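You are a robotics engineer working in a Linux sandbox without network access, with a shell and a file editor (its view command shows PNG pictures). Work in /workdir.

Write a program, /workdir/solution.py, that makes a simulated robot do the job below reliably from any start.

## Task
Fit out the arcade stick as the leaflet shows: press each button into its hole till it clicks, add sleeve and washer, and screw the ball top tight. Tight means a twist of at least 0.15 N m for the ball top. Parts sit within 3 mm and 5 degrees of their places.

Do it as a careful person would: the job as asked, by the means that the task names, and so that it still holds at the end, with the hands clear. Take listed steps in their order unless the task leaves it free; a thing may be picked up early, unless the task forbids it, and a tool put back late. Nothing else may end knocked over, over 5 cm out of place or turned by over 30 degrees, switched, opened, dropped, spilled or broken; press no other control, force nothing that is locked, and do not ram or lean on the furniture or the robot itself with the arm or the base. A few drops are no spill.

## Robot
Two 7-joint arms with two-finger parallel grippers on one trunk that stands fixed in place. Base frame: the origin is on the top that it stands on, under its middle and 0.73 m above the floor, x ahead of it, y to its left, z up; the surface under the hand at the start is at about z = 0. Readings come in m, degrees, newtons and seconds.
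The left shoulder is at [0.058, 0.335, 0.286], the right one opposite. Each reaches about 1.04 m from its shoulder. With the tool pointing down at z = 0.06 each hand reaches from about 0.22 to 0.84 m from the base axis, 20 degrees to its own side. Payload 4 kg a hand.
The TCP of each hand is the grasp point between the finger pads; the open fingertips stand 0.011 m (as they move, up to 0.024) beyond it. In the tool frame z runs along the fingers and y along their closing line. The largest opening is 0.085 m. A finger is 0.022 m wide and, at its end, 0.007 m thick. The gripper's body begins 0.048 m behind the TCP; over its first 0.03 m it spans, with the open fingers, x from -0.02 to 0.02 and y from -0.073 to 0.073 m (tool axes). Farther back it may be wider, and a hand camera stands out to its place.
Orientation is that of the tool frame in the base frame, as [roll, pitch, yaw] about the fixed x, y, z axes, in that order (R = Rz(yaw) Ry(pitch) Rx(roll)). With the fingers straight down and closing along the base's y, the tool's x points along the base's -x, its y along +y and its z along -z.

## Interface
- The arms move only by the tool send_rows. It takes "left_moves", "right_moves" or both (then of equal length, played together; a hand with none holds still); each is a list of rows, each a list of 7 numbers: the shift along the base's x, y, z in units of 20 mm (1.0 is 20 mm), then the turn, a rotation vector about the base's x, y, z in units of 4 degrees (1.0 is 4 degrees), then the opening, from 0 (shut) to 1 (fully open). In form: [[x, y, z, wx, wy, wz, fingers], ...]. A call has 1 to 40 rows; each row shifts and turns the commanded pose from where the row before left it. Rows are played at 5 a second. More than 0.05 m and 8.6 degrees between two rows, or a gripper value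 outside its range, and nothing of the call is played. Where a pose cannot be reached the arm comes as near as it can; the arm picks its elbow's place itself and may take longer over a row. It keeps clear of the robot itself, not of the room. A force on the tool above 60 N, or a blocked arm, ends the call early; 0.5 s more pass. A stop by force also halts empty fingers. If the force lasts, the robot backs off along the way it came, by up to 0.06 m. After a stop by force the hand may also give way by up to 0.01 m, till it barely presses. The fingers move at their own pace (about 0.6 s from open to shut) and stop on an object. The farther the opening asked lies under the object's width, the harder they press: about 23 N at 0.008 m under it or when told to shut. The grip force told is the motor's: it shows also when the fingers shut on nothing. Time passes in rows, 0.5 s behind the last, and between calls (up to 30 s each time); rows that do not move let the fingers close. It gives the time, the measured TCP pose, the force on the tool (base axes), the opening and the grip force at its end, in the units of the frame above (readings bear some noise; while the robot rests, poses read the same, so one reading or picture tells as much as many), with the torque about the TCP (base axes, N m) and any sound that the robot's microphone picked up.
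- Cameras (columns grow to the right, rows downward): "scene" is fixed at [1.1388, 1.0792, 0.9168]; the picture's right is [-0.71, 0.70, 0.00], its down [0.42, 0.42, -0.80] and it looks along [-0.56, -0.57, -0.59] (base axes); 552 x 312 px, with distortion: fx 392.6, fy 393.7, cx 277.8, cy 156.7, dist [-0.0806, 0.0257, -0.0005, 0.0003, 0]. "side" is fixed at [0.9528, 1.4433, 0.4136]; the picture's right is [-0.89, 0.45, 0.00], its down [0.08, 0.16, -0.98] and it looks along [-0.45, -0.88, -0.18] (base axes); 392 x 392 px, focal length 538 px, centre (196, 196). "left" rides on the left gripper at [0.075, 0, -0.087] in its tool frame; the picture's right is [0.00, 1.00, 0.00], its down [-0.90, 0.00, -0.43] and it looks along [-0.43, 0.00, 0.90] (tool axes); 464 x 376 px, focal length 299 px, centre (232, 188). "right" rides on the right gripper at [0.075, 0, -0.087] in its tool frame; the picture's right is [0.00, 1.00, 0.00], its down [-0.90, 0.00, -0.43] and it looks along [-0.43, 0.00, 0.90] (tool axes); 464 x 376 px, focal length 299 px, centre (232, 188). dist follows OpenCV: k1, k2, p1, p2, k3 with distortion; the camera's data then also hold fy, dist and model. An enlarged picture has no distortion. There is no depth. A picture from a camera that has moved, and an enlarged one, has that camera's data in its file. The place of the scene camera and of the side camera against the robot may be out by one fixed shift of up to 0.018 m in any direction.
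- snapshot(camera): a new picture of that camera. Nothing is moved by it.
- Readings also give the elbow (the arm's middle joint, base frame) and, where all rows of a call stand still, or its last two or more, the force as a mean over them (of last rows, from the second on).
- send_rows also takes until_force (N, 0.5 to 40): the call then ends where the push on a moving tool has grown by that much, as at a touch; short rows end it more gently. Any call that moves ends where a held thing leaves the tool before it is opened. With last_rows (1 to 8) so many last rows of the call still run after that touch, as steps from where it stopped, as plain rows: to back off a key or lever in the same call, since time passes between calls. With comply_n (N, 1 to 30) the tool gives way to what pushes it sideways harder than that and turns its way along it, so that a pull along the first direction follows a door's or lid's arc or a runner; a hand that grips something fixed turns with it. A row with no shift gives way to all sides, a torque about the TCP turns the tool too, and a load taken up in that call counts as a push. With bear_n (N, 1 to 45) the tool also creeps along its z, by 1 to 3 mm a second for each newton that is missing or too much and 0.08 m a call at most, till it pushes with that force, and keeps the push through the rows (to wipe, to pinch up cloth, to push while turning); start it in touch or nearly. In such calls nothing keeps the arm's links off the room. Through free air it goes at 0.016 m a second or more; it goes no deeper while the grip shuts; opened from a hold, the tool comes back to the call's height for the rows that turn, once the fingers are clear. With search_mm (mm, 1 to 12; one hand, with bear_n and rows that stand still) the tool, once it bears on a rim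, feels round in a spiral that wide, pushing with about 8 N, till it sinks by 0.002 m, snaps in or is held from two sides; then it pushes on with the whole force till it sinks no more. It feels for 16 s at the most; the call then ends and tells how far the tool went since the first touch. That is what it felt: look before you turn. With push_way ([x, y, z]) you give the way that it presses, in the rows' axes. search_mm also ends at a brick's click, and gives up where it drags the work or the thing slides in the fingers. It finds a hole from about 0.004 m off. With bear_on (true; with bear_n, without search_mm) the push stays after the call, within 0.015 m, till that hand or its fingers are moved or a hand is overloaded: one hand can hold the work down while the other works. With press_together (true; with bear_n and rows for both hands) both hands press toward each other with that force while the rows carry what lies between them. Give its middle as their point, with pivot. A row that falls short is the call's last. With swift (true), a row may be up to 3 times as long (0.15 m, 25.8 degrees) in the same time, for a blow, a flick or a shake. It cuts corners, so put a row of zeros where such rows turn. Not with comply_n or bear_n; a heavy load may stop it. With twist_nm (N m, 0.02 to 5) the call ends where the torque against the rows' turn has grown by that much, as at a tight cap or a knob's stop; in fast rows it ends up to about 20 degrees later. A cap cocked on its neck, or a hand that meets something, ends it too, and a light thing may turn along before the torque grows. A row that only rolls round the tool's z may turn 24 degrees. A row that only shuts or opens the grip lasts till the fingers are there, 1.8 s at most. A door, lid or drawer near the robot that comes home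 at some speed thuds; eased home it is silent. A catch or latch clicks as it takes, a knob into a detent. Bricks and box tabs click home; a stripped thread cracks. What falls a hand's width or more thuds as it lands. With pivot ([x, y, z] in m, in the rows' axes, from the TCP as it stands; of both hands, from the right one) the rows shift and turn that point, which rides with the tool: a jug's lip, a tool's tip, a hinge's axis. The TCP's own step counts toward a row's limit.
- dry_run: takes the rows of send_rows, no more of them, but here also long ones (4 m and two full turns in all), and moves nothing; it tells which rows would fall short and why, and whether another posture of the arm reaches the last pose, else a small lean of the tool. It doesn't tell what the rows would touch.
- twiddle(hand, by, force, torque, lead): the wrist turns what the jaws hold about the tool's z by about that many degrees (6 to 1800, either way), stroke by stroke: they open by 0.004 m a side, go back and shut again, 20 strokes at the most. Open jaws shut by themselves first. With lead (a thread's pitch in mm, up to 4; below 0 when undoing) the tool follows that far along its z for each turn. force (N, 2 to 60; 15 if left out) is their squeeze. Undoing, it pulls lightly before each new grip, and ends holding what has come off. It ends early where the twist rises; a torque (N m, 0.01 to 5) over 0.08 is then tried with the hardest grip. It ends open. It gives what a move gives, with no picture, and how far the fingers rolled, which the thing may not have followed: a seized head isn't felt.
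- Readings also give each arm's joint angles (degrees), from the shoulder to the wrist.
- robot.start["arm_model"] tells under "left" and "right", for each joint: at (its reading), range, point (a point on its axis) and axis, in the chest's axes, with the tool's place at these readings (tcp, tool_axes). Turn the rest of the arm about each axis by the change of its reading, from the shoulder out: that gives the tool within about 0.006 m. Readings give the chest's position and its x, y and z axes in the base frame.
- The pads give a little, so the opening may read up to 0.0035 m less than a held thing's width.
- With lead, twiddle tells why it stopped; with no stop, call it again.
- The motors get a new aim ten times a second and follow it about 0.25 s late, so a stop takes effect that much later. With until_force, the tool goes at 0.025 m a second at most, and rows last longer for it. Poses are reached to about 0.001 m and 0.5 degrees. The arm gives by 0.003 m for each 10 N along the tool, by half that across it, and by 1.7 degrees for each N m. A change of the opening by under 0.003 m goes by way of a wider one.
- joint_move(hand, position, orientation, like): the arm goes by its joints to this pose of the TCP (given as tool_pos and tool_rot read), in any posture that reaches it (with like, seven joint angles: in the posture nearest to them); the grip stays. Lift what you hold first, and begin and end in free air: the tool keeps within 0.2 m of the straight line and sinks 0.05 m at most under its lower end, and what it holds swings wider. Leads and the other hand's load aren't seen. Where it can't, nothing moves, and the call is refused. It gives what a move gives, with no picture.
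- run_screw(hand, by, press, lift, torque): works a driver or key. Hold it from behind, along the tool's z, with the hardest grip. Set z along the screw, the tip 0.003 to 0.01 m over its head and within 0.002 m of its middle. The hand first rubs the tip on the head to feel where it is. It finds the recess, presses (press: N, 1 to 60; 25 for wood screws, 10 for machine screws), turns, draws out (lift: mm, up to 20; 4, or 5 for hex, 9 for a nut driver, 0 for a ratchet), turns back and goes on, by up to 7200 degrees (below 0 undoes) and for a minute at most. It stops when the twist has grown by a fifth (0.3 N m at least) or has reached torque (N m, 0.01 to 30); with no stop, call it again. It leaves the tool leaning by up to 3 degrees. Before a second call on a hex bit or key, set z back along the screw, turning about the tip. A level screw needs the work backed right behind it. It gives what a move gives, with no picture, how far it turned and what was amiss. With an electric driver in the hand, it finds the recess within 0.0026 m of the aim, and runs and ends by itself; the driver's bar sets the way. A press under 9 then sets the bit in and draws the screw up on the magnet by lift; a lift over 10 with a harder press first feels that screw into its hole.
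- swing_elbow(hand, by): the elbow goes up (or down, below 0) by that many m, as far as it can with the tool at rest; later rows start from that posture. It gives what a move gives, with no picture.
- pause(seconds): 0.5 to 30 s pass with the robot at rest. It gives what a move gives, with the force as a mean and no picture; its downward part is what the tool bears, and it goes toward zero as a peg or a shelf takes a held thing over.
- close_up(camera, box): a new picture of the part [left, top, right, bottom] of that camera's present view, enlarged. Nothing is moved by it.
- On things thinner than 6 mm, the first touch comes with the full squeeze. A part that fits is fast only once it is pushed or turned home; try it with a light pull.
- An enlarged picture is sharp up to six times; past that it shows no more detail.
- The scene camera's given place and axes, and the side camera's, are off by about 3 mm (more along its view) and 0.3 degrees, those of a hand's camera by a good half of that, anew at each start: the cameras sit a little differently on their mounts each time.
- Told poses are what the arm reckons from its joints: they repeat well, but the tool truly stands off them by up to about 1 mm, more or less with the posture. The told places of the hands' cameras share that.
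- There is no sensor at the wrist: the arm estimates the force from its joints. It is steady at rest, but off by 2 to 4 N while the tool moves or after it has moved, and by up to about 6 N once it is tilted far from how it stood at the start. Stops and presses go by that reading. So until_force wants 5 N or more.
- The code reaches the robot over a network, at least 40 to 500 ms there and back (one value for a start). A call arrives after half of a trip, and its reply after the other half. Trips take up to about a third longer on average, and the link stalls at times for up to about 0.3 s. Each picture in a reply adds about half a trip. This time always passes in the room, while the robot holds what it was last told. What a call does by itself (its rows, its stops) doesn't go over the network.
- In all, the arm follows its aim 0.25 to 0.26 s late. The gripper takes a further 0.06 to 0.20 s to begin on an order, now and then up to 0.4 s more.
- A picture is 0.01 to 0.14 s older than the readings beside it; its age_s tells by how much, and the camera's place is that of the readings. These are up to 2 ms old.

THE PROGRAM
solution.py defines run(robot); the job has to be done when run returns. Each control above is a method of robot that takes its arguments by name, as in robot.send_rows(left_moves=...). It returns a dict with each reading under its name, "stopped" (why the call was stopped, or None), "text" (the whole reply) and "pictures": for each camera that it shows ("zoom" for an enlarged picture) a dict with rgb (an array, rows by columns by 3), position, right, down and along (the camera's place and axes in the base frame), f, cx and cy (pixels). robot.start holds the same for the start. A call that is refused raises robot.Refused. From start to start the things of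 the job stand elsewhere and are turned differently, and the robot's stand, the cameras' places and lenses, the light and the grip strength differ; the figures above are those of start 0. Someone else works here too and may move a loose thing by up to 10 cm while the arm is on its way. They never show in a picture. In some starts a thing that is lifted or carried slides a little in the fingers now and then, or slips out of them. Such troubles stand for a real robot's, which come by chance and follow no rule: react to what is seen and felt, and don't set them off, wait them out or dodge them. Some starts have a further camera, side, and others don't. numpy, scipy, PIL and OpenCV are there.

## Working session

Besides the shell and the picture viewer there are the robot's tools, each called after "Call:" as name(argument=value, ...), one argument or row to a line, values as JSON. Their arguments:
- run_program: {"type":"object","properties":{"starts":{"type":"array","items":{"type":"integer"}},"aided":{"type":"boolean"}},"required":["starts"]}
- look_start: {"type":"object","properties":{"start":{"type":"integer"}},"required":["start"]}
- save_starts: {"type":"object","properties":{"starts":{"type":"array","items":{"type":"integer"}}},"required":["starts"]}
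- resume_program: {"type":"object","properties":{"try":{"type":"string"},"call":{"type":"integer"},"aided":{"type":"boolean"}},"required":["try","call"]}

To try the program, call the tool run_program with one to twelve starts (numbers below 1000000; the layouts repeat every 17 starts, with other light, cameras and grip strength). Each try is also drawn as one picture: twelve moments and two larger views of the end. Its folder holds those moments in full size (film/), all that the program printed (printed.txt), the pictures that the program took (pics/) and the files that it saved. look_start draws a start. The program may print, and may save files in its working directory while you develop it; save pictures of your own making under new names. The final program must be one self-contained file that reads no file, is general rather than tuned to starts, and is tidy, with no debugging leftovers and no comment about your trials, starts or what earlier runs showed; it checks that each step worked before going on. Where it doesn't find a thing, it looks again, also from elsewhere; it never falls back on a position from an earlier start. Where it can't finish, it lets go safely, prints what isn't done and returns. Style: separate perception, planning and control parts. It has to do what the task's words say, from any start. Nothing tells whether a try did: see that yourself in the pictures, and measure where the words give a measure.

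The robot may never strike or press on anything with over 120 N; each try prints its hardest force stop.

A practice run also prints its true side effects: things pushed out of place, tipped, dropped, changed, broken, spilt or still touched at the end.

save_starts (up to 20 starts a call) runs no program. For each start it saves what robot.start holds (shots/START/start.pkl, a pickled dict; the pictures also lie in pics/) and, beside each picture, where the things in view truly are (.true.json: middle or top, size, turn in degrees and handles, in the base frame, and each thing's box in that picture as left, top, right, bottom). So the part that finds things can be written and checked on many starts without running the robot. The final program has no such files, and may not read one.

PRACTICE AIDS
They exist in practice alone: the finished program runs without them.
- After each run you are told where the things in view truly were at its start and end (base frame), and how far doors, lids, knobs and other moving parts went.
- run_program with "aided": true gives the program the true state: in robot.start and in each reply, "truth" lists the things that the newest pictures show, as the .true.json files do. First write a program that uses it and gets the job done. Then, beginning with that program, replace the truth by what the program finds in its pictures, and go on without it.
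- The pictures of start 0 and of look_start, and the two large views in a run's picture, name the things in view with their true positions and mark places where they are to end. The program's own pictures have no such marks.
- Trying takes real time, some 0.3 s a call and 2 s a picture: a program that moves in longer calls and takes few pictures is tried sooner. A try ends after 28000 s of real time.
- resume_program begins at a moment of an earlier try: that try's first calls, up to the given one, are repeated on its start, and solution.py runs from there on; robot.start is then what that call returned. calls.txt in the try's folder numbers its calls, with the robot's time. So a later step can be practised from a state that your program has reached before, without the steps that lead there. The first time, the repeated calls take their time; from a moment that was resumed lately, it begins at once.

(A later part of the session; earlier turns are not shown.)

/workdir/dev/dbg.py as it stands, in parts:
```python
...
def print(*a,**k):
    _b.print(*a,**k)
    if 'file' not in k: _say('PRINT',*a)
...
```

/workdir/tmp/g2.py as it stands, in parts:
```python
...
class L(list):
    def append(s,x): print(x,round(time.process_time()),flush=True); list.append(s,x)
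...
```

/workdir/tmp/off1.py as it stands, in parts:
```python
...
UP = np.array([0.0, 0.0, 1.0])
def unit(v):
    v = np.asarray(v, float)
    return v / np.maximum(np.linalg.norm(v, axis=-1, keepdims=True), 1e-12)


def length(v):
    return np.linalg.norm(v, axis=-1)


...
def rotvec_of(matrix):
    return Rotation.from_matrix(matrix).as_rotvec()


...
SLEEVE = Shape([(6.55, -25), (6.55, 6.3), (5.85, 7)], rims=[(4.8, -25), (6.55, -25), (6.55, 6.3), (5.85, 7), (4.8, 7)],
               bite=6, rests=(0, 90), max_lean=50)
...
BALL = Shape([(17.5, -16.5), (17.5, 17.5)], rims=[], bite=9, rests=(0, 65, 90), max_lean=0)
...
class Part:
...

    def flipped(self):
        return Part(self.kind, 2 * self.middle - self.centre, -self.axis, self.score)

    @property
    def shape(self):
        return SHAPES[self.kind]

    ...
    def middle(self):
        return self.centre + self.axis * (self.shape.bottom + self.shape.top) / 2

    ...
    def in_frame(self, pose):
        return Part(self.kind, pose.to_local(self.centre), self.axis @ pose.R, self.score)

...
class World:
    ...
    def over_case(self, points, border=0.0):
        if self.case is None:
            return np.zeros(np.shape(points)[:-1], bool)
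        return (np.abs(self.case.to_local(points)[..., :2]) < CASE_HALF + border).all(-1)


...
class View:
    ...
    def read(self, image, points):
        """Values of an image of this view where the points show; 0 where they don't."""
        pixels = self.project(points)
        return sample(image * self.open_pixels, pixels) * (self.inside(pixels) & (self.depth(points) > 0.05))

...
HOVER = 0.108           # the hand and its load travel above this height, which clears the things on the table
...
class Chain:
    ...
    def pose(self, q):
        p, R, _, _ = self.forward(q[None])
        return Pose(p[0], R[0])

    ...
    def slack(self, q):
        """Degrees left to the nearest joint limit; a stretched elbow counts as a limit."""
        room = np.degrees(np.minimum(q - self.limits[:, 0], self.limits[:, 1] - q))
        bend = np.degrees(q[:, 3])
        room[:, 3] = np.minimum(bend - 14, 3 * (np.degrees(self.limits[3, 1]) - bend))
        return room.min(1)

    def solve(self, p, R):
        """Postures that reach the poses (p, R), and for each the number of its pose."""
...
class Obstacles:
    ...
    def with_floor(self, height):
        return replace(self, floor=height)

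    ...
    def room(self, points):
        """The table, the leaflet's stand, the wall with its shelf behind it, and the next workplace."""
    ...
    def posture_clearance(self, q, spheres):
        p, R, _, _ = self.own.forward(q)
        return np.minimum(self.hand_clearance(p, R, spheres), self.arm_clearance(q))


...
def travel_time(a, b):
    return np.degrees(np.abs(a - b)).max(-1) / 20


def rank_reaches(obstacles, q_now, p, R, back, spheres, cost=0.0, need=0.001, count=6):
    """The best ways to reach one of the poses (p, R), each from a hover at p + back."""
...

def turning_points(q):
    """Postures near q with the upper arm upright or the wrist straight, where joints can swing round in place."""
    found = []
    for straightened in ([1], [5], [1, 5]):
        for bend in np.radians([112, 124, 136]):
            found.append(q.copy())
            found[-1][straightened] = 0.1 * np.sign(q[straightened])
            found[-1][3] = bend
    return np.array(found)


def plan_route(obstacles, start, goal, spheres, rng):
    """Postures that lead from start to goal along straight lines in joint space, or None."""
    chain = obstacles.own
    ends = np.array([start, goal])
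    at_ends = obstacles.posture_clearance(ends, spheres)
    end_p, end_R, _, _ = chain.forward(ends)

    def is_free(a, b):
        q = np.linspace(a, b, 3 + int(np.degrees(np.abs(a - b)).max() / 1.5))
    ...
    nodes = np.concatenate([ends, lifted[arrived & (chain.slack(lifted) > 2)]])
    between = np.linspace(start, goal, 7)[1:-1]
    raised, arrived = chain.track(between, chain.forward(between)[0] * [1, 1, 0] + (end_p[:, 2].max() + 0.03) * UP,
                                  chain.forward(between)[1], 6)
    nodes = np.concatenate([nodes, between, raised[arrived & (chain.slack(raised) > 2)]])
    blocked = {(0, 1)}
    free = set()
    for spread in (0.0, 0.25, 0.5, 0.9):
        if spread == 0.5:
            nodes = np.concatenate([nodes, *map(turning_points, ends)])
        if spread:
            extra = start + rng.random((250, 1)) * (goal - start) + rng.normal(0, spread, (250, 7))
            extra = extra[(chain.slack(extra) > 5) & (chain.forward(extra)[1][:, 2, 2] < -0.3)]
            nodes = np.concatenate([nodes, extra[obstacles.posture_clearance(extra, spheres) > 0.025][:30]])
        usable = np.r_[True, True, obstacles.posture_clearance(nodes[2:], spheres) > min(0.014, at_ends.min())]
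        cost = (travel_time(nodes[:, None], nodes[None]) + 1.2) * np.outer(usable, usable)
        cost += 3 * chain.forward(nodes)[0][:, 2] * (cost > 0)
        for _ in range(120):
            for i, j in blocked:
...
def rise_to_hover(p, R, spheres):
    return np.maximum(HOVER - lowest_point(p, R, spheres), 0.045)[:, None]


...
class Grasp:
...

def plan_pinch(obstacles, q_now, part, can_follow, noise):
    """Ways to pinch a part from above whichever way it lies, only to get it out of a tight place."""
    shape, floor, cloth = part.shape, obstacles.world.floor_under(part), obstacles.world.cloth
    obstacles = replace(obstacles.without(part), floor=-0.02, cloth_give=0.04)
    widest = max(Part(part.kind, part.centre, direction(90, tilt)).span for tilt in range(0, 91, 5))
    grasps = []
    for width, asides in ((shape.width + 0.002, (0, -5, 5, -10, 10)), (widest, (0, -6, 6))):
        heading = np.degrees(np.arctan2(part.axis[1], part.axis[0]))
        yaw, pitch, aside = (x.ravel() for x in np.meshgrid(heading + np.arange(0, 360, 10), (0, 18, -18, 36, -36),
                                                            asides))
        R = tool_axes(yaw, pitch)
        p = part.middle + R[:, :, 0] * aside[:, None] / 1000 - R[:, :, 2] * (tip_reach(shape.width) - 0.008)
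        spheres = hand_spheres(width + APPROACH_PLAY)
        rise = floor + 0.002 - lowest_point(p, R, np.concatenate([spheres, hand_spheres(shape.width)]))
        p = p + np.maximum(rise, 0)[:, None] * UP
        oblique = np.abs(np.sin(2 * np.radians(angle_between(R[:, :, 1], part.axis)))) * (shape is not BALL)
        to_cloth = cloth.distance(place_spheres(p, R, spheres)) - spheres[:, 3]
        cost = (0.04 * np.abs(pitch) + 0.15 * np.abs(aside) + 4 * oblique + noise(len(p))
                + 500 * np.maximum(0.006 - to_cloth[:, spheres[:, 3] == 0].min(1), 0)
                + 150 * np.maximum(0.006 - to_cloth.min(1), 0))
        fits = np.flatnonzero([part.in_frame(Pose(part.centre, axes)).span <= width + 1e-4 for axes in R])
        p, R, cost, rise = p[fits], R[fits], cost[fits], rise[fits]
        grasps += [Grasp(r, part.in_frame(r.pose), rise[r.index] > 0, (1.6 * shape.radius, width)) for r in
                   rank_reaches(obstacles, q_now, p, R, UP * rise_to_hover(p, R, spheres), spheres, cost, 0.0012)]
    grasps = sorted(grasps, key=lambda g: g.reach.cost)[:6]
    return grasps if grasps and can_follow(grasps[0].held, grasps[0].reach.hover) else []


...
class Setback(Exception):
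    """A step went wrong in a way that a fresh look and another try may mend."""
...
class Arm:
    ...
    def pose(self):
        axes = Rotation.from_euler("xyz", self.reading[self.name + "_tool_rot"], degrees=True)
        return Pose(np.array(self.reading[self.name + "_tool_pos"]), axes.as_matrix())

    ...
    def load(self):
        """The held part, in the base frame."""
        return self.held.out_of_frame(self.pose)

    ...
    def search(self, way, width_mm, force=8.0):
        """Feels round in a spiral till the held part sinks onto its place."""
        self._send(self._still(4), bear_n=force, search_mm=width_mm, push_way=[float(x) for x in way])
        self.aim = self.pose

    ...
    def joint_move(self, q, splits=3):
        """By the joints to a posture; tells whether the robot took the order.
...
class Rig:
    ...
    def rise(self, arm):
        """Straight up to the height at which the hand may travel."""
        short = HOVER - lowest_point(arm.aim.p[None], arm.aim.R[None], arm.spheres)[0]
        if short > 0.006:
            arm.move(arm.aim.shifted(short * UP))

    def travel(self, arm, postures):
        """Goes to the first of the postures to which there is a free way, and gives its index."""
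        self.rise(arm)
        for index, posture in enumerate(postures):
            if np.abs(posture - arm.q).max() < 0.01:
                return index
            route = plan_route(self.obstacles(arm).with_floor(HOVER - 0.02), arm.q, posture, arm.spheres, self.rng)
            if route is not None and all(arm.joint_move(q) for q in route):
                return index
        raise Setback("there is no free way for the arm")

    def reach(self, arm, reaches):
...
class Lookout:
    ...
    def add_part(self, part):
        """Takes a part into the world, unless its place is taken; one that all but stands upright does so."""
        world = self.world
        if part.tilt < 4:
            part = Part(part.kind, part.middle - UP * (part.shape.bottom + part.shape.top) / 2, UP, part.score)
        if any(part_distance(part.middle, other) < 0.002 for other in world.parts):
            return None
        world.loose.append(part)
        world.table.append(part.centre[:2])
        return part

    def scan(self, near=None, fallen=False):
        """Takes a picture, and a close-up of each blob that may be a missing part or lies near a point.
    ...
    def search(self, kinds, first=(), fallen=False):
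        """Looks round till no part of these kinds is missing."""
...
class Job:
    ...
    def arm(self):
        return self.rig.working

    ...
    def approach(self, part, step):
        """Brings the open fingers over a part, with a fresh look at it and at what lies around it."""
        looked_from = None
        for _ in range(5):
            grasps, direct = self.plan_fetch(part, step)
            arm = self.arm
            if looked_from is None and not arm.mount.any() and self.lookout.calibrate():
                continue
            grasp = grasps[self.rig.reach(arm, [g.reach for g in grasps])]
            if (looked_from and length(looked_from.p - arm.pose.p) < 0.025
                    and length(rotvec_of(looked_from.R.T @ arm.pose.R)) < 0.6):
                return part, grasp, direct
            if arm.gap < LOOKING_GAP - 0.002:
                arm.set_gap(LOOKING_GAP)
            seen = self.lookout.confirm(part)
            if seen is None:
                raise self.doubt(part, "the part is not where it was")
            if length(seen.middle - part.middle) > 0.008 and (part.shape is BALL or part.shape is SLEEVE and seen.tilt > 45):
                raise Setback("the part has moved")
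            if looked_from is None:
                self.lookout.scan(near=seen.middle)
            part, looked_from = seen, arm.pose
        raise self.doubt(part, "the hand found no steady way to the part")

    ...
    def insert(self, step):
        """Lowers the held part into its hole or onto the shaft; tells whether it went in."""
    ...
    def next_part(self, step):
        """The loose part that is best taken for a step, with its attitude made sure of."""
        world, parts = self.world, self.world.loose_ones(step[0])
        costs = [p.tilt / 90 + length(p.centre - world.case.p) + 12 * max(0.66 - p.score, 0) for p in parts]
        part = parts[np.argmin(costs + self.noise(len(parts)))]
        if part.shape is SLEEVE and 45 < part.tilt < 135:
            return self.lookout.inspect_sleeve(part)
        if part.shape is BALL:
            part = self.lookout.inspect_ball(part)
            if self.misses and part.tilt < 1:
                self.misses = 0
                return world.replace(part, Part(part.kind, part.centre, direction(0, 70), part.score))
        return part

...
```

```bash
cd /workdir; python3 - <<'P'
import pickle,glob,re,numpy as np
for n in range(17):
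    d=pickle.load(open(f'/workdir/shots/{n}/start.pkl','rb')); q=d['left_joint angles']; r=d['right_joint angles']
    print(n,np.round(q),round(-q[0]+q[2]),np.round(r))
for f in sorted(glob.glob('runs/01[678]*/calls.log')):
    s=[];prev=None
    for l in open(f):
        m=re.search(r'^(\d+) \w+ l .* q \[(.*?)\]',l)
        if m:
            q=[int(x) for x in m[2].split(',')]; h=-q[0]+q[2]
            if prev is not None and abs(h-prev)>110: print('   ',f,l[:150].strip(),prev,h)
            prev=h; s.append(h)
    print(f,min(s),max(s))
P
```

```text
0 [ -21.   28.   28.   79.  -13.   76. -131.] 49 [ -62.  -24.  -48.  137.  -48.   42. -136.]
1 [  -1.   10.   28.   97.   -5.   74. -150.] 29 [ 47.  38.   0.  54.   0.  88. 133.]
2 [  -6.   26.   36.   77.  -15.   82. -140.] 41 [ -96.  -40. -107.   76.  142.  -90.  -16.]
3 [ -16.   12.   25.   91.   -5.   78. -139.] 41 [ -50.  -19.  -43.  137.  -40.   36. -146.]
4 [  19.   15.   40.   92.  -10.   76. -158.] 21 [-92. -42. -94.  96. 137. -83.   4.]
5 [ -12.   27.   33.   80.  -14.   78. -134.] 45 [ -23.  -13.  -16.  137.  -15.   27. -162.]
6 [  57.   20.   77.   88.  -20.   87. -160.] 19 [ 11.  24. -29.  85.  12.  74. 139.]
7 [   9.   14.   43.   93.  -10.   77. -145.] 34 [-107.  -44.  -73.  112.  -42.   85. -136.]
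8 [  20.   17.   49.   96.  -13.   74. -148.] 29 [ -35.  -14.  -25.  137.  -22.   28. -154.]
9 [  15.   15.   48.  102.  -12.   69. -144.] 32 [-107.  -44.  -73.  112.  -42.   85. -136.]
10 [ -20.   15.   23.   87.   -6.   80. -136.] 44 [ 51.  29.  -1.  80.   0.  71. 128.]
11 [  7.  21. -30.  87.  11.  74. 142.] -37 [120. -38.  83.  99.  38.  87. 139.]
12 [-32.  20. -68.  93.  19.  80. 141.] -37 [-17.  32. -55.  82.  26.  79. 141.]
13 [-130.  -38.  -70.  101.  -36.   93. -118.] 59 [-104.  -35.  -80.  112.  -36.   78. -145.]
14 [  -8.   20.   28.   81.   -9.   82. -144.] 36 [-104.  -35.  -80.  112.  -36.   78. -145.]
15 [   7.   18.   43.   87.  -12.   80. -143.] 36 [-108.  -46.  -71.  112.  -43.   88. -133.]
16 [   0.    7.   28.   98.   -3.   76. -151.] 28 [ -35.  -14.  -25.  137.  -22.   29. -154.]
runs/016_start18/calls.log -67 69
runs/016_start7/calls.log -108 60
    runs/017_start35/calls.log 284 joint_move l t 437.6 [0.0561, 0.1497, 0.1328] [179.8, -10.1, 90.2] F [-0.2, 0.2, -0.2] gap 0.0 q [32, 49, -96, 137, 46, 68, 111] 16 -128
runs/017_start35/calls.log -145 82
runs/017_start36/calls.log -94 49
    runs/017_start37/calls.log 377 joint_move l t 635.1 [0.1268, 0.2454, 0.1932] [156.9, 29.6, -63.9] F [-2.0, -0.6, 1.3] gap 0.0 q [-12, 24, -58, 129, 5, 72, 5] -209 -46
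    runs/017_start37/calls.log 749 joint_move l t 1315.8 [0.3366, 0.305, 0.1913] [180.0, 10.3, -19.9] F [-1.2, -0.3, 0.3] gap 0.0 q [52, 17, 56, 119, -11, 62, 30] -122 4
    runs/017_start37/calls.log 883 joint_move l t 1585.3 [-0.0804, 0.3089, 0.2902] [-180.0, -14.2, -139.9] F [0.6, 0.0, 1.4] gap 0.0554 q [89, 40, -154, 131, -150, -91, 70] -130 -243
runs/017_start37/calls.log -265 76
    runs/017_start40/calls.log 545 joint_move l t 924.8 [0.0941, 0.5328, 0.2602] [179.9, 24.8, 80.2] F [0.0, -1.0, -3.4] gap 0.0499 q [-81, 9, -1, 112, 0, 84, 0] -40 80
runs/017_start40/calls.log -98 80
runs/017_start45/calls.log -123 43
    runs/017_start46/calls.log 521 joint_move l t 822.8 [0.2668, 0.5087, 0.3397] [180.0, -0.1, -50.2] F [3.5, 0.3, 1.6] gap 0.0428 q [31, -14, 58, 106, -168, -81, -106] -87 27
runs/017_start46/calls.log -105 52
    runs/018_start38/calls.log 116 joint_move l t 219.7 [0.163, 0.4789, 0.2886] [-179.7, -25.9, -140.1] F [0.8, 2.0, -2.3] gap 0.0853 q [-113, 32, -94, 110, 20, 97, 149] -111 19
    runs/018_start38/calls.log 270 joint_move l t 537.1 [0.1631, 0.4788, 0.2889] [-179.9, -26.3, -140.2] F [-0.6, 0.6, -0.3] gap 0.0853 q [-112, 32, -94, 110, 20, 98, 149] -111 18
    runs/018_start38/calls.log 514 joint_move l t 993.0 [0.1215, 0.156, 0.1837] [-160.4, -16.8, 84.2] F [-0.5, 1.2, 1.1] gap 0.0848 q [7, 34, -75, 123, -162, -70, -2] -197 -82
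    runs/018_start38/calls.log 735 joint_move l t 1398.7 [0.1578, 0.1017, 0.1307] [-180.0, 0.0, 130.1] F [0.8, -0.4, 0.1] gap 0.0848 q [16, 20, -62, 135, 29, 39, 130] 42 -78
    runs/018_start38/calls.log 946 joint_move l t 1855.3 [0.1634, 0.4791, 0.289] [179.9, -26.0, -139.8] F [1.6, 0.5, -0.4] gap 0.0848 q [-113, 32, -94, 110, 20, 97, 149] -111 19
    runs/018_start38/calls.log 1186 joint_move l t 2385.5 [0.0608, 0.19, 0.3137] [155.3, 21.3, 146.9] F [0.3, -1.4, -1.3] gap 0.0848 q [63, -8, -57, 118, 15, 90, 88] -266 -120
    runs/018_start38/calls.log 1409 joint_move l t 2850.9 [0.1631, 0.4794, 0.2894] [179.8, -26.2, -139.9] F [0.3, 1.1, 0.1] gap 0.0853 q [-112, 32, -94, 110, 20, 98, 149] -111 18
    runs/018_start38/calls.log 1524 joint_move l t 3066.9 [0.163, 0.4787, 0.2892] [-179.6, -25.9, -140.2] F [-0.1, 0.8, -0.9] gap 0.0853 q [-113, 32, -94, 110, 20, 97, 149] -106 19
    runs/018_start38/calls.log 1622 joint_move l t 3253.7 [0.1278, 0.4654, 0.3491] [179.7, -26.0, 99.9] F [0.7, -0.3, -0.3] gap 0.0853 q [-27, -33, -9, 125, 21, 84, -82] -105 18
    runs/018_start38/calls.log 1762 joint_move l t 3507.9 [0.1633, 0.4792, 0.2888] [179.9, -25.8, -139.7] F [0.8, 1.8, -2.1] gap 0.0848 q [-113, 32, -94, 110, 20, 97, 149] -111 19
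    runs/018_start38/calls.log 2474 joint_move l t 4785.2 [0.0678, 0.1678, 0.1449] [162.8, -1.8, 141.5] F [-0.1, -0.3, -0.5] gap 0.0848 q [52, 18, -58, 135, 23, 55, 91] -242 -110
runs/018_start38/calls.log -266 77
    runs/018_start42/calls.log 531 joint_move l t 891.1 [0.2124, 0.3736, 0.2977] [179.0, -22.9, 113.9] F [-1.0, 1.2, 0.7] gap 0.0851 q [7, -12, -10, 123, 16, 83, -134] -150 -17
    runs/018_start42/calls.log 1059 joint_move l t 1817.0 [0.2103, 0.3742, 0.298] [179.3, -22.8, 113.7] F [-1.5, 0.6, 2.3] gap 0.0851 q [6, -12, -10, 123, 16, 83, -133] -146 -16
    runs/018_start42/calls.log 1571 joint_move l t 2614.5 [0.1049, 0.0367, 0.1909] [-179.8, 9.9, -39.7] F [-2.0, 0.2, 0.5] gap 0.0851 q [22, 36, -79, 115, -151, -66, 105] 10 -101
runs/018_start42/calls.log -195 74
    runs/018_start43/calls.log 454 joint_move l t 726.3 [0.1574, 0.4358, 0.2892] [-179.6, -26.0, 180.0] F [1.0, -0.3, -2.2] gap 0.0853 q [-27, -3, -2, 120, 10, 88, -157] -118 25
    runs/018_start43/calls.log 895 joint_move l t 1412.0 [0.4108, 0.1442, 0.232] [153.3, -35.1, 11.9] F [-2.5, -0.1, -0.4] gap 0.0853 q [-55, 9, -86, 142, -53, -9, 25] -188 -31
    runs/018_start43/calls.log 1301 joint_move l t 2076.6 [0.1753, 0.3911, 0.3203] [177.4, -17.8, 41.8] F [-3.1, -2.2, -1.9] gap 0.0853 q [26, -43, 6, 129, 19, 83, -64] -141 -20
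    runs/018_start43/calls.log 1414 joint_move l t 2275.2 [-0.0805, 0.2574, 0.2887] [-179.7, -26.0, -60.1] F [-0.3, -0.5, 0.8] gap 0.0853 q [123, -17, -51, 124, 11, 78, -115] -33 -174
    runs/018_start43/calls.log 2063 joint_move l t 3289.1 [0.171, 0.0966, 0.1697] [179.8, 22.0, 179.9] F [-0.8, -1.0, -1.9] gap 0.0428 q [27, 31, -87, 135, 55, 70, 31] 1 -114
runs/018_start43/calls.log -200 74
    runs/018_start44/calls.log 114 joint_move l t 184.3 [-0.0471, 0.3915, 0.2292] [-140.4, 2.2, -120.7] F [2.2, -1.2, -1.1] gap 0.0 q [82, -51, -83, 120, -17, 95, -26] -288 -165
    runs/018_start44/calls.log 115 joint_move l t 188.9 [0.1954, 0.1643, 0.1326] [-179.9, 10.2, -50.0] F [0.0, 0.8, 0.4] gap 0.0 q [48, 13, -3, 133, 1, 45, -2] -165 -51
    runs/018_start44/calls.log 269 joint_move l t 467.9 [0.1739, 0.0921, 0.1317] [180.0, 0.1, -90.0] F [0.1, -0.3, 0.1] gap 0.0851 q [-70, -20, -117, 132, -28, 42, 62] 64 -47
    runs/018_start44/calls.log 340 joint_move l t 585.3 [0.1185, 0.5829, 0.2885] [179.9, -25.8, -99.9] F [2.2, -0.4, 0.4] gap 0.0848 q [-126, 35, -78, 98, 19, 98, 143] -70 48
    runs/018_start44/calls.log 369 joint_move l t 648.2 [0.2947, 0.2694, 0.2469] [-145.7, 7.7, -31.2] F [0.1, 0.9, -0.8] gap 0.0848 q [-9, 39, -94, 122, -134, -102, 108] -218 -85
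    runs/018_start44/calls.log 431 joint_move l t 760.5 [0.1125, 0.5004, 0.2891] [179.9, -26.1, -179.7] F [0.8, 2.2, -0.2] gap 0.0848 q [-134, 14, -103, 118, -155, -90, 21] -124 31
    runs/018_start44/calls.log 461 joint_move l t 821.6 [0.1696, 0.2027, 0.2222] [146.6, 9.1, -111.5] F [-0.1, 1.4, 0.6] gap 0.0848 q [-6, 31, -67, 116, -169, -83, -142] -190 -61
    runs/018_start44/calls.log 574 joint_move l t 1024.6 [0.1181, 0.7461, 0.195] [-174.8, 3.4, -148.0] F [0.1, -0.5, 0.6] gap 0.0851 q [125, -31, -129, 98, -31, 69, -96] -138 -254
    runs/018_start44/calls.log 580 joint_move l t 1040.4 [0.1885, 0.1404, 0.2045] [-167.8, 5.5, 60.5] F [-0.6, 0.4, 0.9] gap 0.0851 q [35, 5, -10, 124, -9, 61, -100] -208 -45
    runs/018_start44/calls.log 670 joint_move l t 1198.2 [0.1438, 0.5399, 0.2891] [-179.7, -26.1, 160.0] F [0.5, 1.4, 0.0] gap 0.0851 q [44, 28, 114, 120, 0, 72, -88] -66 70
runs/018_start44/calls.log -299 88
    runs/018_start47/calls.log 1099 joint_move l t 1700.3 [0.2972, 0.2339, 0.1304] [-180.0, 0.1, 50.1] F [-0.5, 0.3, 0.4] gap 0.0851 q [74, 17, 65, 136, -25, 39, -40] -135 -9
    runs/018_start47/calls.log 1230 joint_move l t 1893.7 [0.2159, 0.2028, 0.1908] [179.9, 10.1, -160.2] F [-1.4, 1.2, 1.5] gap 0.0849 q [-34, -24, -61, 138, -19, 49, 146] 96 -27
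    runs/018_start47/calls.log 1414 joint_move l t 2143.4 [0.1754, 0.2575, 0.2436] [159.2, -31.3, -144.8] F [-1.4, 0.7, 1.7] gap 0.0851 q [-32, 19, -58, 120, 0, 83, 122] -146 -26
    runs/018_start47/calls.log 1415 joint_move l t 2146.9 [0.1029, 0.4752, 0.2893] [-179.9, -26.2, -59.9] F [0.1, -0.8, 1.8] gap 0.0851 q [-96, -2, 0, 119, -10, 88, 158] -26 96
    runs/018_start47/calls.log 1418 joint_move l t 2151.9 [0.216, 0.2009, 0.1912] [-179.8, 10.2, -160.1] F [-1.6, 1.6, 1.7] gap 0.0851 q [-33, -24, -61, 138, -18, 49, 145] 96 -28
    runs/018_start47/calls.log 1539 joint_move l t 2327.7 [0.2282, 0.1264, 0.1329] [179.8, 22.1, -160.0] F [-0.2, 0.1, 2.8] gap 0.0396 q [-64, -21, -124, 136, 10, 29, 89] 56 -60
    runs/018_start47/calls.log 1606 joint_move l t 2427.5 [0.1762, 0.257, 0.244] [158.9, -31.1, -144.5] F [-2.5, 0.1, 0.1] gap 0.0851 q [-32, 19, -58, 120, 0, 83, 121] -146 -26
    runs/018_start47/calls.log 1607 joint_move l t 2430.9 [0.1031, 0.4755, 0.2891] [179.9, -26.1, -60.0] F [-0.4, -0.9, 0.3] gap 0.0851 q [-95, -2, 1, 119, -10, 88, 158] -26 96
runs/018_start47/calls.log -168 96
runs/018_start49/calls.log -161 66
    runs/018_start50/calls.log 321 joint_move l t 543.8 [-0.0468, 0.2166, 0.1812] [-173.8, -14.1, 118.7] F [-1.0, 2.0, -2.0] gap 0.0851 q [20, 30, -111, 141, 16, 50, 97] -261 -131
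    runs/018_start50/calls.log 447 joint_move l t 751.7 [0.1569, 0.4514, 0.2893] [179.8, -25.9, 79.8] F [2.0, 1.7, -0.9] gap 0.0851 q [17, -34, 3, 136, 28, 81, -99] -141 -14
    runs/018_start50/calls.log 542 joint_move l t 914.3 [0.1809, 0.4825, 0.2887] [-179.8, -26.2, -100.1] F [-1.2, 1.1, -3.0] gap 0.0851 q [54, -45, 73, 112, 18, 94, 109] -134 19
    runs/018_start50/calls.log 915 joint_move l t 1580.6 [0.1566, 0.4515, 0.2885] [179.9, -26.2, 80.0] F [0.8, 0.6, -1.6] gap 0.0851 q [16, -34, 2, 136, 28, 81, -100] -141 -14
    runs/018_start50/calls.log 1060 joint_move l t 1844.8 [0.107, 0.2216, 0.2429] [152.9, -26.7, 153.3] F [-1.4, 0.8, -1.6] gap 0.0851 q [17, 26, -73, 121, 12, 88, 112] -219 -90
    runs/018_start50/calls.log 1155 joint_move l t 1995.5 [0.1567, 0.4515, 0.2891] [-179.9, -26.0, 80.0] F [-0.1, 0.4, 0.0] gap 0.0851 q [16, -34, 3, 136, 28, 80, -99] -142 -13
    runs/018_start50/calls.log 2049 joint_move l t 3416.1 [0.178, 0.4553, 0.2891] [-179.9, -26.0, 119.8] F [-1.1, 2.3, -1.7] gap 0.0851 q [1, -14, 3, 128, -156, -80, 55]  stops so f -151 2
    runs/018_start50/calls.log 2151 joint_move l t 3562.2 [-0.0476, 0.264, 0.2893] [179.9, -14.1, -120.1] F [-1.1, 0.8, -2.7] gap 0.0851 q [68, 42, -158, 132, -152, -93, 68]  stops -95 -226
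    runs/018_start50/calls.log 2160 joint_move l t 3585.1 [-0.0131, 0.1458, 0.3528] [176.3, 1.9, 146.9] F [-1.2, 2.8, -1.7] gap 0.0851 q [66, -16, -34, 109, -6, 88, 115]  stops so f -212 -100
    runs/018_start50/calls.log 2731 joint_move l t 4506.0 [0.3065, 0.2796, 0.1428] [179.8, 33.9, 79.8] F [-2.0, 0.3, -2.4] gap 0.0403 q [10, 26, 44, 132, -45, 66, -12]  stops so far -84 34
    runs/018_start50/calls.log 2791 joint_move l t 4658.5 [0.2708, 0.1872, 0.1439] [179.9, 34.2, -140.0] F [0.1, 2.5, -0.7] gap 0.0403 q [37, 26, -46, 135, 54, 64, 15]  stops so far 38 -83
runs/018_start50/calls.log -294 83
    runs/018_start51/calls.log 817 joint_move l t 1474.5 [-0.1311, 0.2478, 0.2563] [164.8, 10.1, -87.0] F [1.0, 1.9, -1.4] gap 0.0851 q [42, -35, -46, 131, -38, 89, 12] -247 -88
    runs/018_start51/calls.log 900 joint_move l t 1610.0 [0.551, 0.3132, 0.1909] [179.9, 10.0, -140.1] F [0.0, 0.0, -0.7] gap 0.0851 q [-18, 32, -38, 95, 33, 58, 108] -133 -20
    runs/018_start51/calls.log 961 joint_move l t 1713.3 [-0.0784, 0.2252, 0.2002] [161.4, -22.7, 161.2] F [-0.1, 1.1, -1.0] gap 0.0851 q [39, 28, -87, 132, 2, 58, 73] -247 -126
    runs/018_start51/calls.log 1038 joint_move l t 1840.0 [-0.0806, 0.2513, 0.2221] [-173.1, -31.1, 107.6] F [2.2, 0.6, -2.2] gap 0.0851 q [45, 56, -113, 133, 22, 66, 76] -25 -158
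    runs/018_start51/calls.log 1613 joint_move l t 2822.8 [0.4542, 0.2669, 0.191] [179.9, 9.9, -59.8] F [-0.4, 0.9, -2.2] gap 0.0851 q [-11, 30, -38, 98, 25, 68, 24] -139 -27
runs/018_start51/calls.log -264 105
```

```bash
cd /workdir; python3 - <<'P'
import sys; sys.path.insert(0,'dev'); from ed import *
s=open(PL).read(); a=s.index('def turning_points'); b=s.index('def plan_route('); s=s[:a]+s[b:]; open(PL,'w').write(s)
sub(PL,'''        if spread == 0.5:
            nodes = np.concatenate([nodes, *map(turning_points, ends)])
''','')
sub(PL,'''        """Degrees left to the nearest joint limit; a stretched elbow counts as a limit."""''','''        """Degrees left to the nearest joint limit; a stretched elbow and a wound-up shoulder count as limits."""''')
sub(PL,'''        return room.min(1)

    def solve''','''        winding = np.degrees(q[:, [0, 2]] @ self.signs[[0, 2]])
        return np.minimum(room.min(1), 175 - np.abs(winding))

    def solve''')
sub(PL,'''        grasps += [Grasp(r, part.in_frame(r.pose), rise[r.index] > 0, (1.6 * shape.radius, width)) for r in
                   rank_reaches(obstacles, q_now, p, R, UP * rise_to_hover(p, R, spheres), spheres, cost, 0.0012)]
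''','''        reaches = rank_reaches(obstacles, q_now, p, R, UP * rise_to_hover(p, R, spheres), spheres, cost, 0.0012)
        grasps += [Grasp(r, squared_up(part.in_frame(r.pose)), rise[r.index] > 0, (1.6 * shape.radius, width))
                   for r in reaches]
''')
sub(PL,'''def plan_pinch(''','''def squared_up(held):
    """The closing fingers turn a part that lies roughly across them till it lies flat against their pads."""
    if held.shape is BALL or abs(held.axis[1]) > 0.6:
        return held
    axis = unit(held.axis * [1, 0, 1])
    return Part(held.kind, held.middle - axis * (held.shape.bottom + held.shape.top) / 2, axis)


def plan_pinch(''')
sub(CO,'''        raise Setback("there is no free way for the arm")
''','''        self.step_back(arm)
        raise Setback("there is no free way for the arm")

    def step_back(self, arm):
        """Goes to some roomy posture near by, from which other ways may be free."""
        obstacles, postures = self.obstacles(arm).with_floor(HOVER - 0.02), arm.chain.rest_postures
        postures = postures[np.argsort(travel_time(postures, arm.q) + 4 * self.rng.random(len(postures)))[:100]]
        for posture in postures[obstacles.posture_clearance(postures, arm.spheres) > 0.04][:3]:
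            if self.follow(arm, posture):
                return
''')
sub(CO,'''    def travel(self, arm, postures):
        """Goes to the first of the postures to which there is a free way, and gives its index."""
        self.rise(arm)
        for index, posture in enumerate(postures):
            if np.abs(posture - arm.q).max() < 0.01:
                return index
            route = plan_route(self.obstacles(arm).with_floor(HOVER - 0.02), arm.q, posture, arm.spheres, self.rng)
            if route is not None and all(arm.joint_move(q) for q in route):
                return index
''','''    def follow(self, arm, posture):
        """Goes to a posture; tells whether there was a free way."""
        route = plan_route(self.obstacles(arm).with_floor(HOVER - 0.02), arm.q, posture, arm.spheres, self.rng)
        return route is not None and all(arm.joint_move(q) for q in route)

    def travel(self, arm, postures):
        """Goes to the first of the postures to which there is a free way, and gives its index."""
        self.rise(arm)
        for index, posture in enumerate(postures):
            if np.abs(posture - arm.q).max() < 0.01 or self.follow(arm, posture):
                return index
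''')
# E: two agreeing looks are enough
sub(J,'''        looked_from = None
        for _ in range(5):''','''        looked_from, is_sure = None, False
        for _ in range(5):''')
sub(J,'''            if (looked_from and length(looked_from.p - arm.pose.p) < 0.025
                    and length(rotvec_of(looked_from.R.T @ arm.pose.R)) < 0.6):''','''            if is_sure or (looked_from and length(looked_from.p - arm.pose.p) < 0.025
                           and length(rotvec_of(looked_from.R.T @ arm.pose.R)) < 0.6):''')
sub(J,'''            if length(seen.middle - part.middle) > 0.008 and (part.shape is BALL or part.shape is SLEEVE and seen.tilt > 45):
                raise Setback("the part has moved")
            if looked_from is None:
                self.lookout.scan(near=seen.middle)
''','''            shift = length(seen.middle - part.middle)
            if shift > 0.008 and (part.shape is BALL or part.shape is SLEEVE and seen.tilt > 45):
                raise Setback("the part has moved")
            if looked_from is None:
                self.lookout.scan(near=seen.middle)
            is_sure = looked_from is not None and shift < 0.004
''')
sub(LO,'''        """Takes a part into the world, unless its place is taken; one that all but stands upright does so."""
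        world = self.world
        if part.tilt < 4:
            part = Part(part.kind, part.middle - UP * (part.shape.bottom + part.shape.top) / 2, UP, part.score)
''','''        """Takes a part into the world, unless its place is taken; one that all but stands on end does so."""
        world = self.world
        if not 4 < part.tilt < 176:
            part = part.turned_to(UP * np.sign(part.axis[2]))
''')
sub(C,'''    def flipped(self):
        return Part(self.kind, 2 * self.middle - self.centre, -self.axis, self.score)
''','''    def turned_to(self, axis):
        """The same part, turned about its middle."""
        return Part(self.kind, self.middle - axis * (self.shape.bottom + self.shape.top) / 2, axis, self.score)

    def flipped(self):
        return self.turned_to(-self.axis)
''')
sub(PL,'''    if held.shape is BALL or abs(held.axis[1]) > 0.6:
        return held
    axis = unit(held.axis * [1, 0, 1])
    return Part(held.kind, held.middle - axis * (held.shape.bottom + held.shape.top) / 2, axis)
''','''    return held if held.shape is BALL or abs(held.axis[1]) > 0.6 else held.turned_to(unit(held.axis * [1, 0, 1]))
''')
# C: clear the panel first
sub(J,'''        costs = [p.tilt / 90 + length(p.centre - world.case.p) + 12 * max(0.66 - p.score, 0) for p in parts]
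''','''        costs = [p.tilt / 90 + length(p.centre - world.case.p) + 12 * max(0.66 - p.score, 0)
                 - 6 * world.over_case(p.centre) for p in parts]
''')
sub(J,'''        """The loose part that is best taken for a step, with its attitude made sure of."""''','''        """The loose part that is best taken for a step, with its attitude made sure of; the panel is cleared first."""''')
P
dev/lg 018_start42 "Step 11 (washer): DROP" 1 130 | cut -c1-200 | grep -v "jm l t"
```

```text
1269 rows l t 2127.1 [0.4003, 0.3065, 0.1595] [176.5, 21.5, -50.7] F [-0.9, -0.2, 0.3] gap 0.0
 # PRINT Step 11 (washer): DROP at [ 129. -104.], slipped out.
 # >> attempt ('washer', 0, 0.001)
 # >> search
1271 rows l t 2131.7 [0.3799, 0.3373, 0.2489] [180.0, -25.7, -59.9] F [-1.0, -1.1, 0.7] gap 0.0
1272 rows l t 2133.6 [0.3799, 0.3373, 0.2489] [180.0, -25.8, -59.9] F [-1.6, -1.0, 0.8] gap 0.0851
1274 # identify washer [370. 293. 69.] -> washer [376.7 299.5 59. ] ax [0.159 0.049 0.986] tilt 9.6 sc 0.81 | err [-0.3 -0.5 0. ] true tilt 2
 # >> approach ('washer', 0, 0.001)
 # plan_pick washer [376.7 299.5 59. ] ax [0.159 0.049 0.986] tilt 9.6 sc 0.81 lean<= 20 -> [] cpu 0.0
 # plan_pick washer [376.7 299.5 59. ] ax [0.159 0.049 0.986] tilt 9.6 sc 0.81 lean<= 20 -> [] cpu 0.0
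 # plan_pick washer [376.7 299.5 59. ] ax [0.159 0.049 0.986] tilt 9.6 sc 0.81 lean<= 90 -> [] cpu 0.0
 # plan_pick washer [376.7 299.5 59. ] ax [0.159 0.049 0.986] tilt 9.6 sc 0.81 lean<= 90 -> [] cpu 0.0
1276 rows l t 2141.0 [0.3764, 0.2994, 0.1295] [-179.9, 0.2, -169.9] F [-2.1, 0.8, 0.5] gap 0.0851
1277 # identify washer [377. 300. 59.] -> washer [376.8 299.8 58.3] ax [-0.047 0.033 0.998] tilt 3.3 sc 0.73 | err [-0.2 -0.2 -0.7] true tilt 2
1279 # identify sleeve [385. 356. 20.] -> None
 # plan_pick washer [376.8 299.8 58.3] ax [0. 0. 1.] tilt 0.0 sc 0.73 lean<= 20 -> [] cpu 0.0
 # plan_pick washer [376.8 299.8 58.3] ax [0. 0. 1.] tilt 0.0 sc 0.73 lean<= 20 -> [] cpu 0.0
 # plan_pick washer [376.8 299.8 58.3] ax [0. 0. 1.] tilt 0.0 sc 0.73 lean<= 90 -> [] cpu 0.0
 # plan_pick washer [376.8 299.8 58.3] ax [0. 0. 1.] tilt 0.0 sc 0.73 lean<= 90 -> [] cpu 0.0
1281 rows l t 2147.3 [0.377, 0.2997, 0.1287] [179.9, -0.1, -140.1] F [-2.1, 0.0, 1.0] gap 0.0851
 # >> pick
1282 rows l t 2148.9 [0.377, 0.2997, 0.1286] [179.9, -0.1, -140.1] F [-2.5, -0.4, 1.4] gap 0.049
1283 rows l t 2151.6 [0.3765, 0.2992, 0.0865] [179.9, -0.1, -140.1] F [-0.7, -1.0, -0.3] gap 0.049 {uf7.0}
1284 rows l t 2154.2 [0.3769, 0.2994, 0.0788] [-179.9, 0.0, -140.1] F [-0.9, 0.0, 3.0] gap 0.0498 {uf6.0}
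1285 rows l t 2155.9 [0.3801, 0.2969, 0.0819] [-179.2, 0.4, -139.8] F [1.8, -4.3, 12.6] gap 0.0015
1286 rows l t 2158.2 [0.38, 0.2969, 0.0819] [-179.2, 0.3, -139.8] F [-1.7, -0.1, -0.4] gap 0.0486
1287 rows l t 2160.0 [0.3766, 0.2993, 0.1288] [-179.9, 0.0, -139.9] F [-2.5, -0.7, 0.7] gap 0.0486
 # PRINT Step 11 (washer): the fingers did not close on the part.
 # >> attempt ('washer', 0, 0.001)
 # >> search
1289 rows l t 2164.0 [0.3927, 0.3275, 0.249] [179.9, -26.1, -119.9] F [-2.2, 0.2, -0.8] gap 0.0486
1290 rows l t 2165.7 [0.3927, 0.3276, 0.249] [179.9, -26.1, -119.9] F [-1.5, 0.6, -1.0] gap 0.0851
1292 # identify washer [446. 244. 69.] -> None
1293 # identify washer [515. 210. 69.] -> None
1294 # identify washer [390. 331. 69.] -> None
1296 rows l t 2172.6 [0.5883, 0.3675, 0.2887] [179.9, -26.0, -79.8] F [-1.8, 0.0, 0.4] gap 0.0851
1298 # identify washer [444. 276. 69.] -> None
1300 rows l t 2178.4 [0.453, 0.1677, 0.2886] [179.8, -26.1, -120.1] F [0.1, -0.4, 0.6] gap 0.0851
1302 # identify washer [440. 272. 69.] -> washer [440.2 273.9 53.8] ax [-0.054 -0.44 0.896] tilt 26.3 sc 0.59 | err [ 65.2 -32.1 -5.2] true tilt 178
 # >> approach ('washer', 0, 0.001)
 # plan_pick washer [440.2 273.9 53.8] ax [-0.054 -0.44 0.896] tilt 26.3 sc 0.59 lean<= 20 -> [] cpu 0.0
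 # plan_pick washer [440.2 273.9 53.8] ax [-0.054 -0.44 0.896] tilt 26.3 sc 0.59 lean<= 20 -> [] cpu 0.0
 # plan_pick washer [440.2 273.9 53.8] ax [-0.054 -0.44 0.896] tilt 26.3 sc 0.59 lean<= 90 -> [] cpu 0.0
 # plan_pick washer [440.2 273.9 53.8] ax [-0.054 -0.44 0.896] tilt 26.3 sc 0.59 lean<= 90 -> [] cpu 0.0
1304 rows l t 2184.5 [0.4421, 0.2839, 0.1323] [180.0, -18.1, -100.2] F [-2.0, 0.1, 0.4] gap 0.0851
1305 # identify washer [440. 274. 54.] -> washer [440.3 274.7 50.5] ax [-0.042 -0.317 0.947] tilt 18.7 sc 0.80 | err [ 65.3 -31.3 -8.5] true tilt 178
 # plan_pick washer [440.3 274.7 50.5] ax [-0.042 -0.317 0.947] tilt 18.7 sc 0.80 lean<= 20 -> [] cpu 0.0
 # plan_pick washer [440.3 274.7 50.5] ax [-0.042 -0.317 0.947] tilt 18.7 sc 0.80 lean<= 20 -> [] cpu 0.0
 # plan_pick washer [440.3 274.7 50.5] ax [-0.042 -0.317 0.947] tilt 18.7 sc 0.80 lean<= 90 -> [] cpu 0.0
 # plan_pick washer [440.3 274.7 50.5] ax [-0.042 -0.317 0.947] tilt 18.7 sc 0.80 lean<= 90 -> [] cpu 0.0
1308 rows l t 2189.7 [0.4403, 0.2787, 0.1325] [179.9, -18.0, -90.2] F [-1.0, -0.1, 1.4] gap 0.0851
 # >> pick
1309 rows l t 2191.4 [0.4403, 0.2788, 0.1325] [179.9, -18.0, -89.7] F [-0.3, 0.4, 0.4] gap 0.049
1310 rows l t 2193.8 [0.4404, 0.2785, 0.0898] [179.8, -18.0, -90.3] F [-0.9, 0.6, 1.4] gap 0.049 {uf7.0}
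1311 rows l t 2196.4 [0.4405, 0.2791, 0.0827] [-179.8, -18.1, -90.3] F [-1.9, 1.0, 4.8] gap 0.0498 {uf6.0}
1312 rows l t 2198.5 [0.44, 0.2794, 0.0813] [-179.8, -18.1, -90.4] F [-1.4, -0.2, 1.3] gap 0.0
1313 rows l t 2200.2 [0.4401, 0.2793, 0.0817] [-179.7, -18.2, -90.4] F [-3.6, 1.1, 0.5] gap 0.049
1314 rows l t 2202.1 [0.4405, 0.2789, 0.1317] [179.9, -18.0, -90.2] F [-1.3, -0.5, 1.8] gap 0.0486
 # PRINT Step 11 (washer): the fingers did not close on the part.
 # >> attempt ('washer', 0, 0.001)
 # >> search
1316 rows l t 2205.2 [0.4348, 0.3059, 0.249] [-179.8, -26.1, -80.2] F [0.1, 0.5, -0.5] gap 0.0486
1317 rows l t 2206.8 [0.4348, 0.3059, 0.2489] [-179.8, -26.1, -80.2] F [-0.8, -1.3, 0.0] gap 0.0851
1319 # identify washer [437. 278. 69.] -> None
1320 # identify washer [518. 211. 69.] -> None
1322 rows l t 2212.7 [0.5776, 0.3636, 0.2892] [179.9, -25.9, -60.1] F [-1.6, 1.0, 0.8] gap 0.0851
1324 # identify washer [444. 277. 69.] -> None
1325 # identify washer [457. 453. 69.] -> washer [451.8 461.6 62.3] ax [-0.783 0.402 0.475] tilt 61.6 sc 0.64 | err [ 77.8 154.6 3.3] true tilt 178
 # >> approach ('washer', 0, 0.001)
 # plan_pick washer [451.8 461.6 62.3] ax [-0.783 0.402 0.475] tilt 61.6 sc 0.64 lean<= 20 -> ('cost 5.7 clear 2.4', 'lean', 0, 'low', np.True_) cpu 0.2
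1329 rows l t 2225.9 [0.4365, 0.4694, 0.1282] [-179.7, -61.6, -27.5] F [0.6, -0.2, 0.1] gap 0.0851
1330 # identify washer [452. 462. 62.] -> None
 # PRINT Step 11 (washer): the part is not where it was.
 # >> attempt ('washer', 0, 0.001)
 # >> search
1332 rows l t 2232.8 [0.4222, 0.4506, 0.2488] [-179.8, -26.0, 19.9] F [-1.1, -0.3, 0.8] gap 0.0851
1334 # identify washer [631. 443. 69.] -> None
1335 # identify washer [444. 446. 69.] -> None
1337 rows l t 2239.0 [0.5692, 0.3152, 0.289] [-179.9, -25.9, 40.0] F [-1.6, 0.2, 0.6] gap 0.0851
1339 # identify washer [444. 277. 69.] -> None
1340 # identify washer [624. 366. 20.] -> None
1342 rows l t 2245.4 [0.4124, 0.1194, 0.2887] [-179.9, -26.0, 39.9] F [-1.6, 0.9, 0.5] gap 0.0851
1344 # identify washer [441. 271. 69.] -> None
1345 # identify washer [367. 307. 69.] -> None
1347 rows l t 2250.8 [0.2547, -0.0481, 0.2892] [179.8, -26.0, 40.0] F [-0.7, -0.7, 0.4] gap 0.0851
1350 rows l t 2255.6 [0.1135, 0.0917, 0.2889] [-179.9, -26.2, 80.0] F [-0.7, -0.9, -1.0] gap 0.0851
1352 # identify washer [ 47. -59. 20.] -> None
1354 rows l t 2260.2 [0.2818, 0.2597, 0.2891] [180.0, -26.3, 100.2] F [-3.3, -0.3, 0.9] gap 0.0851
1356 # identify washer [372. 312. 20.] -> None
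1358 rows l t 2265.4 [0.4275, 0.4551, 0.2896] [-180.0, -26.1, 80.1] F [-0.5, -1.4, 0.7] gap 0.0851
1360 # identify washer [429. 409. 69.] -> None
1361 # identify washer [630. 444. 69.] -> None
1362 # identify washer [365. 314. 69.] -> washer [373.4 306.3 57.7] ax [-0.012 0.023 1. ] tilt 1.5 sc 0.73 | err [-0.6 -0.7 -1.3] true tilt 178
 # >> approach ('washer', 0, 0.001)
 # plan_pick washer [373.4 306.3 57.7] ax [0. 0. 1.] tilt 0.0 sc 0.73 lean<= 20 -> [] cpu 0.0
 # plan_pick washer [373.4 306.3 57.7] ax [0. 0. 1.] tilt 0.0 sc 0.73 lean<= 20 -> [] cpu 0.0
 # plan_pick washer [373.4 306.3 57.7] ax [0. 0. 1.] tilt 0.0 sc 0.73 lean<= 90 -> [] cpu 0.0
 # plan_pick washer [373.4 306.3 57.7] ax [0. 0. 1.] tilt 0.0 sc 0.73 lean<= 90 -> [] cpu 0.0
1364 rows l t 2274.2 [0.3729, 0.3064, 0.1288] [-180.0, 0.0, 10.0] F [-1.3, 0.3, 0.1] gap 0.0851
1365 # identify washer [373. 306. 58.] -> washer [373. 307. 58.2] ax [-0.004 0.023 1. ] tilt 1.3 sc 0.79 | err [-1. 0. -0.8] true tilt 178
 # plan_pick washer [373. 307. 58.2] ax [0. 0. 1.] tilt 0.0 sc 0.79 lean<= 20 -> [] cpu 0.0
 # plan_pick washer [373. 307. 58.2] ax [0. 0. 1.] tilt 0.0 sc 0.79 lean<= 20 -> [] cpu 0.0
 # plan_pick washer [373. 307. 58.2] ax [0. 0. 1.] tilt 0.0 sc 0.79 lean<= 90 -> [] cpu 0.0
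 # plan_pick washer [373. 307. 58.2] ax [0. 0. 1.] tilt 0.0 sc 0.79 lean<= 90 -> [] cpu 0.0
1367 rows l t 2278.0 [0.3728, 0.3064, 0.1288] [179.9, 0.0, 10.0] F [-1.8, -0.3, 0.3] gap 0.0851
 # >> pick
1368 rows l t 2279.7 [0.3728, 0.3064, 0.1288] [179.9, 0.0, 10.0] F [-1.8, -0.4, 1.1] gap 0.049
1369 rows l t 2282.1 [0.3734, 0.3072, 0.0867] [179.9, 0.0, 10.0] F [-1.8, -1.1, 1.2] gap 0.049 {uf7.0}
1370 rows l t 2284.8 [0.3738, 0.3073, 0.079] [179.8, -0.1, 10.1] F [0.0, -0.7, 3.8] gap 0.0498 {uf6.0}
1371 rows l t 2286.8 [0.3744, 0.3036, 0.0817] [179.6, -0.2, 9.5] F [-2.5, -5.1, 11.1] gap 0.0015
1372 rows l t 2288.9 [0.3744, 0.3039, 0.0811] [179.7, -0.2, 9.5] F [-0.8, -0.9, 1.5] gap 0.0486
```

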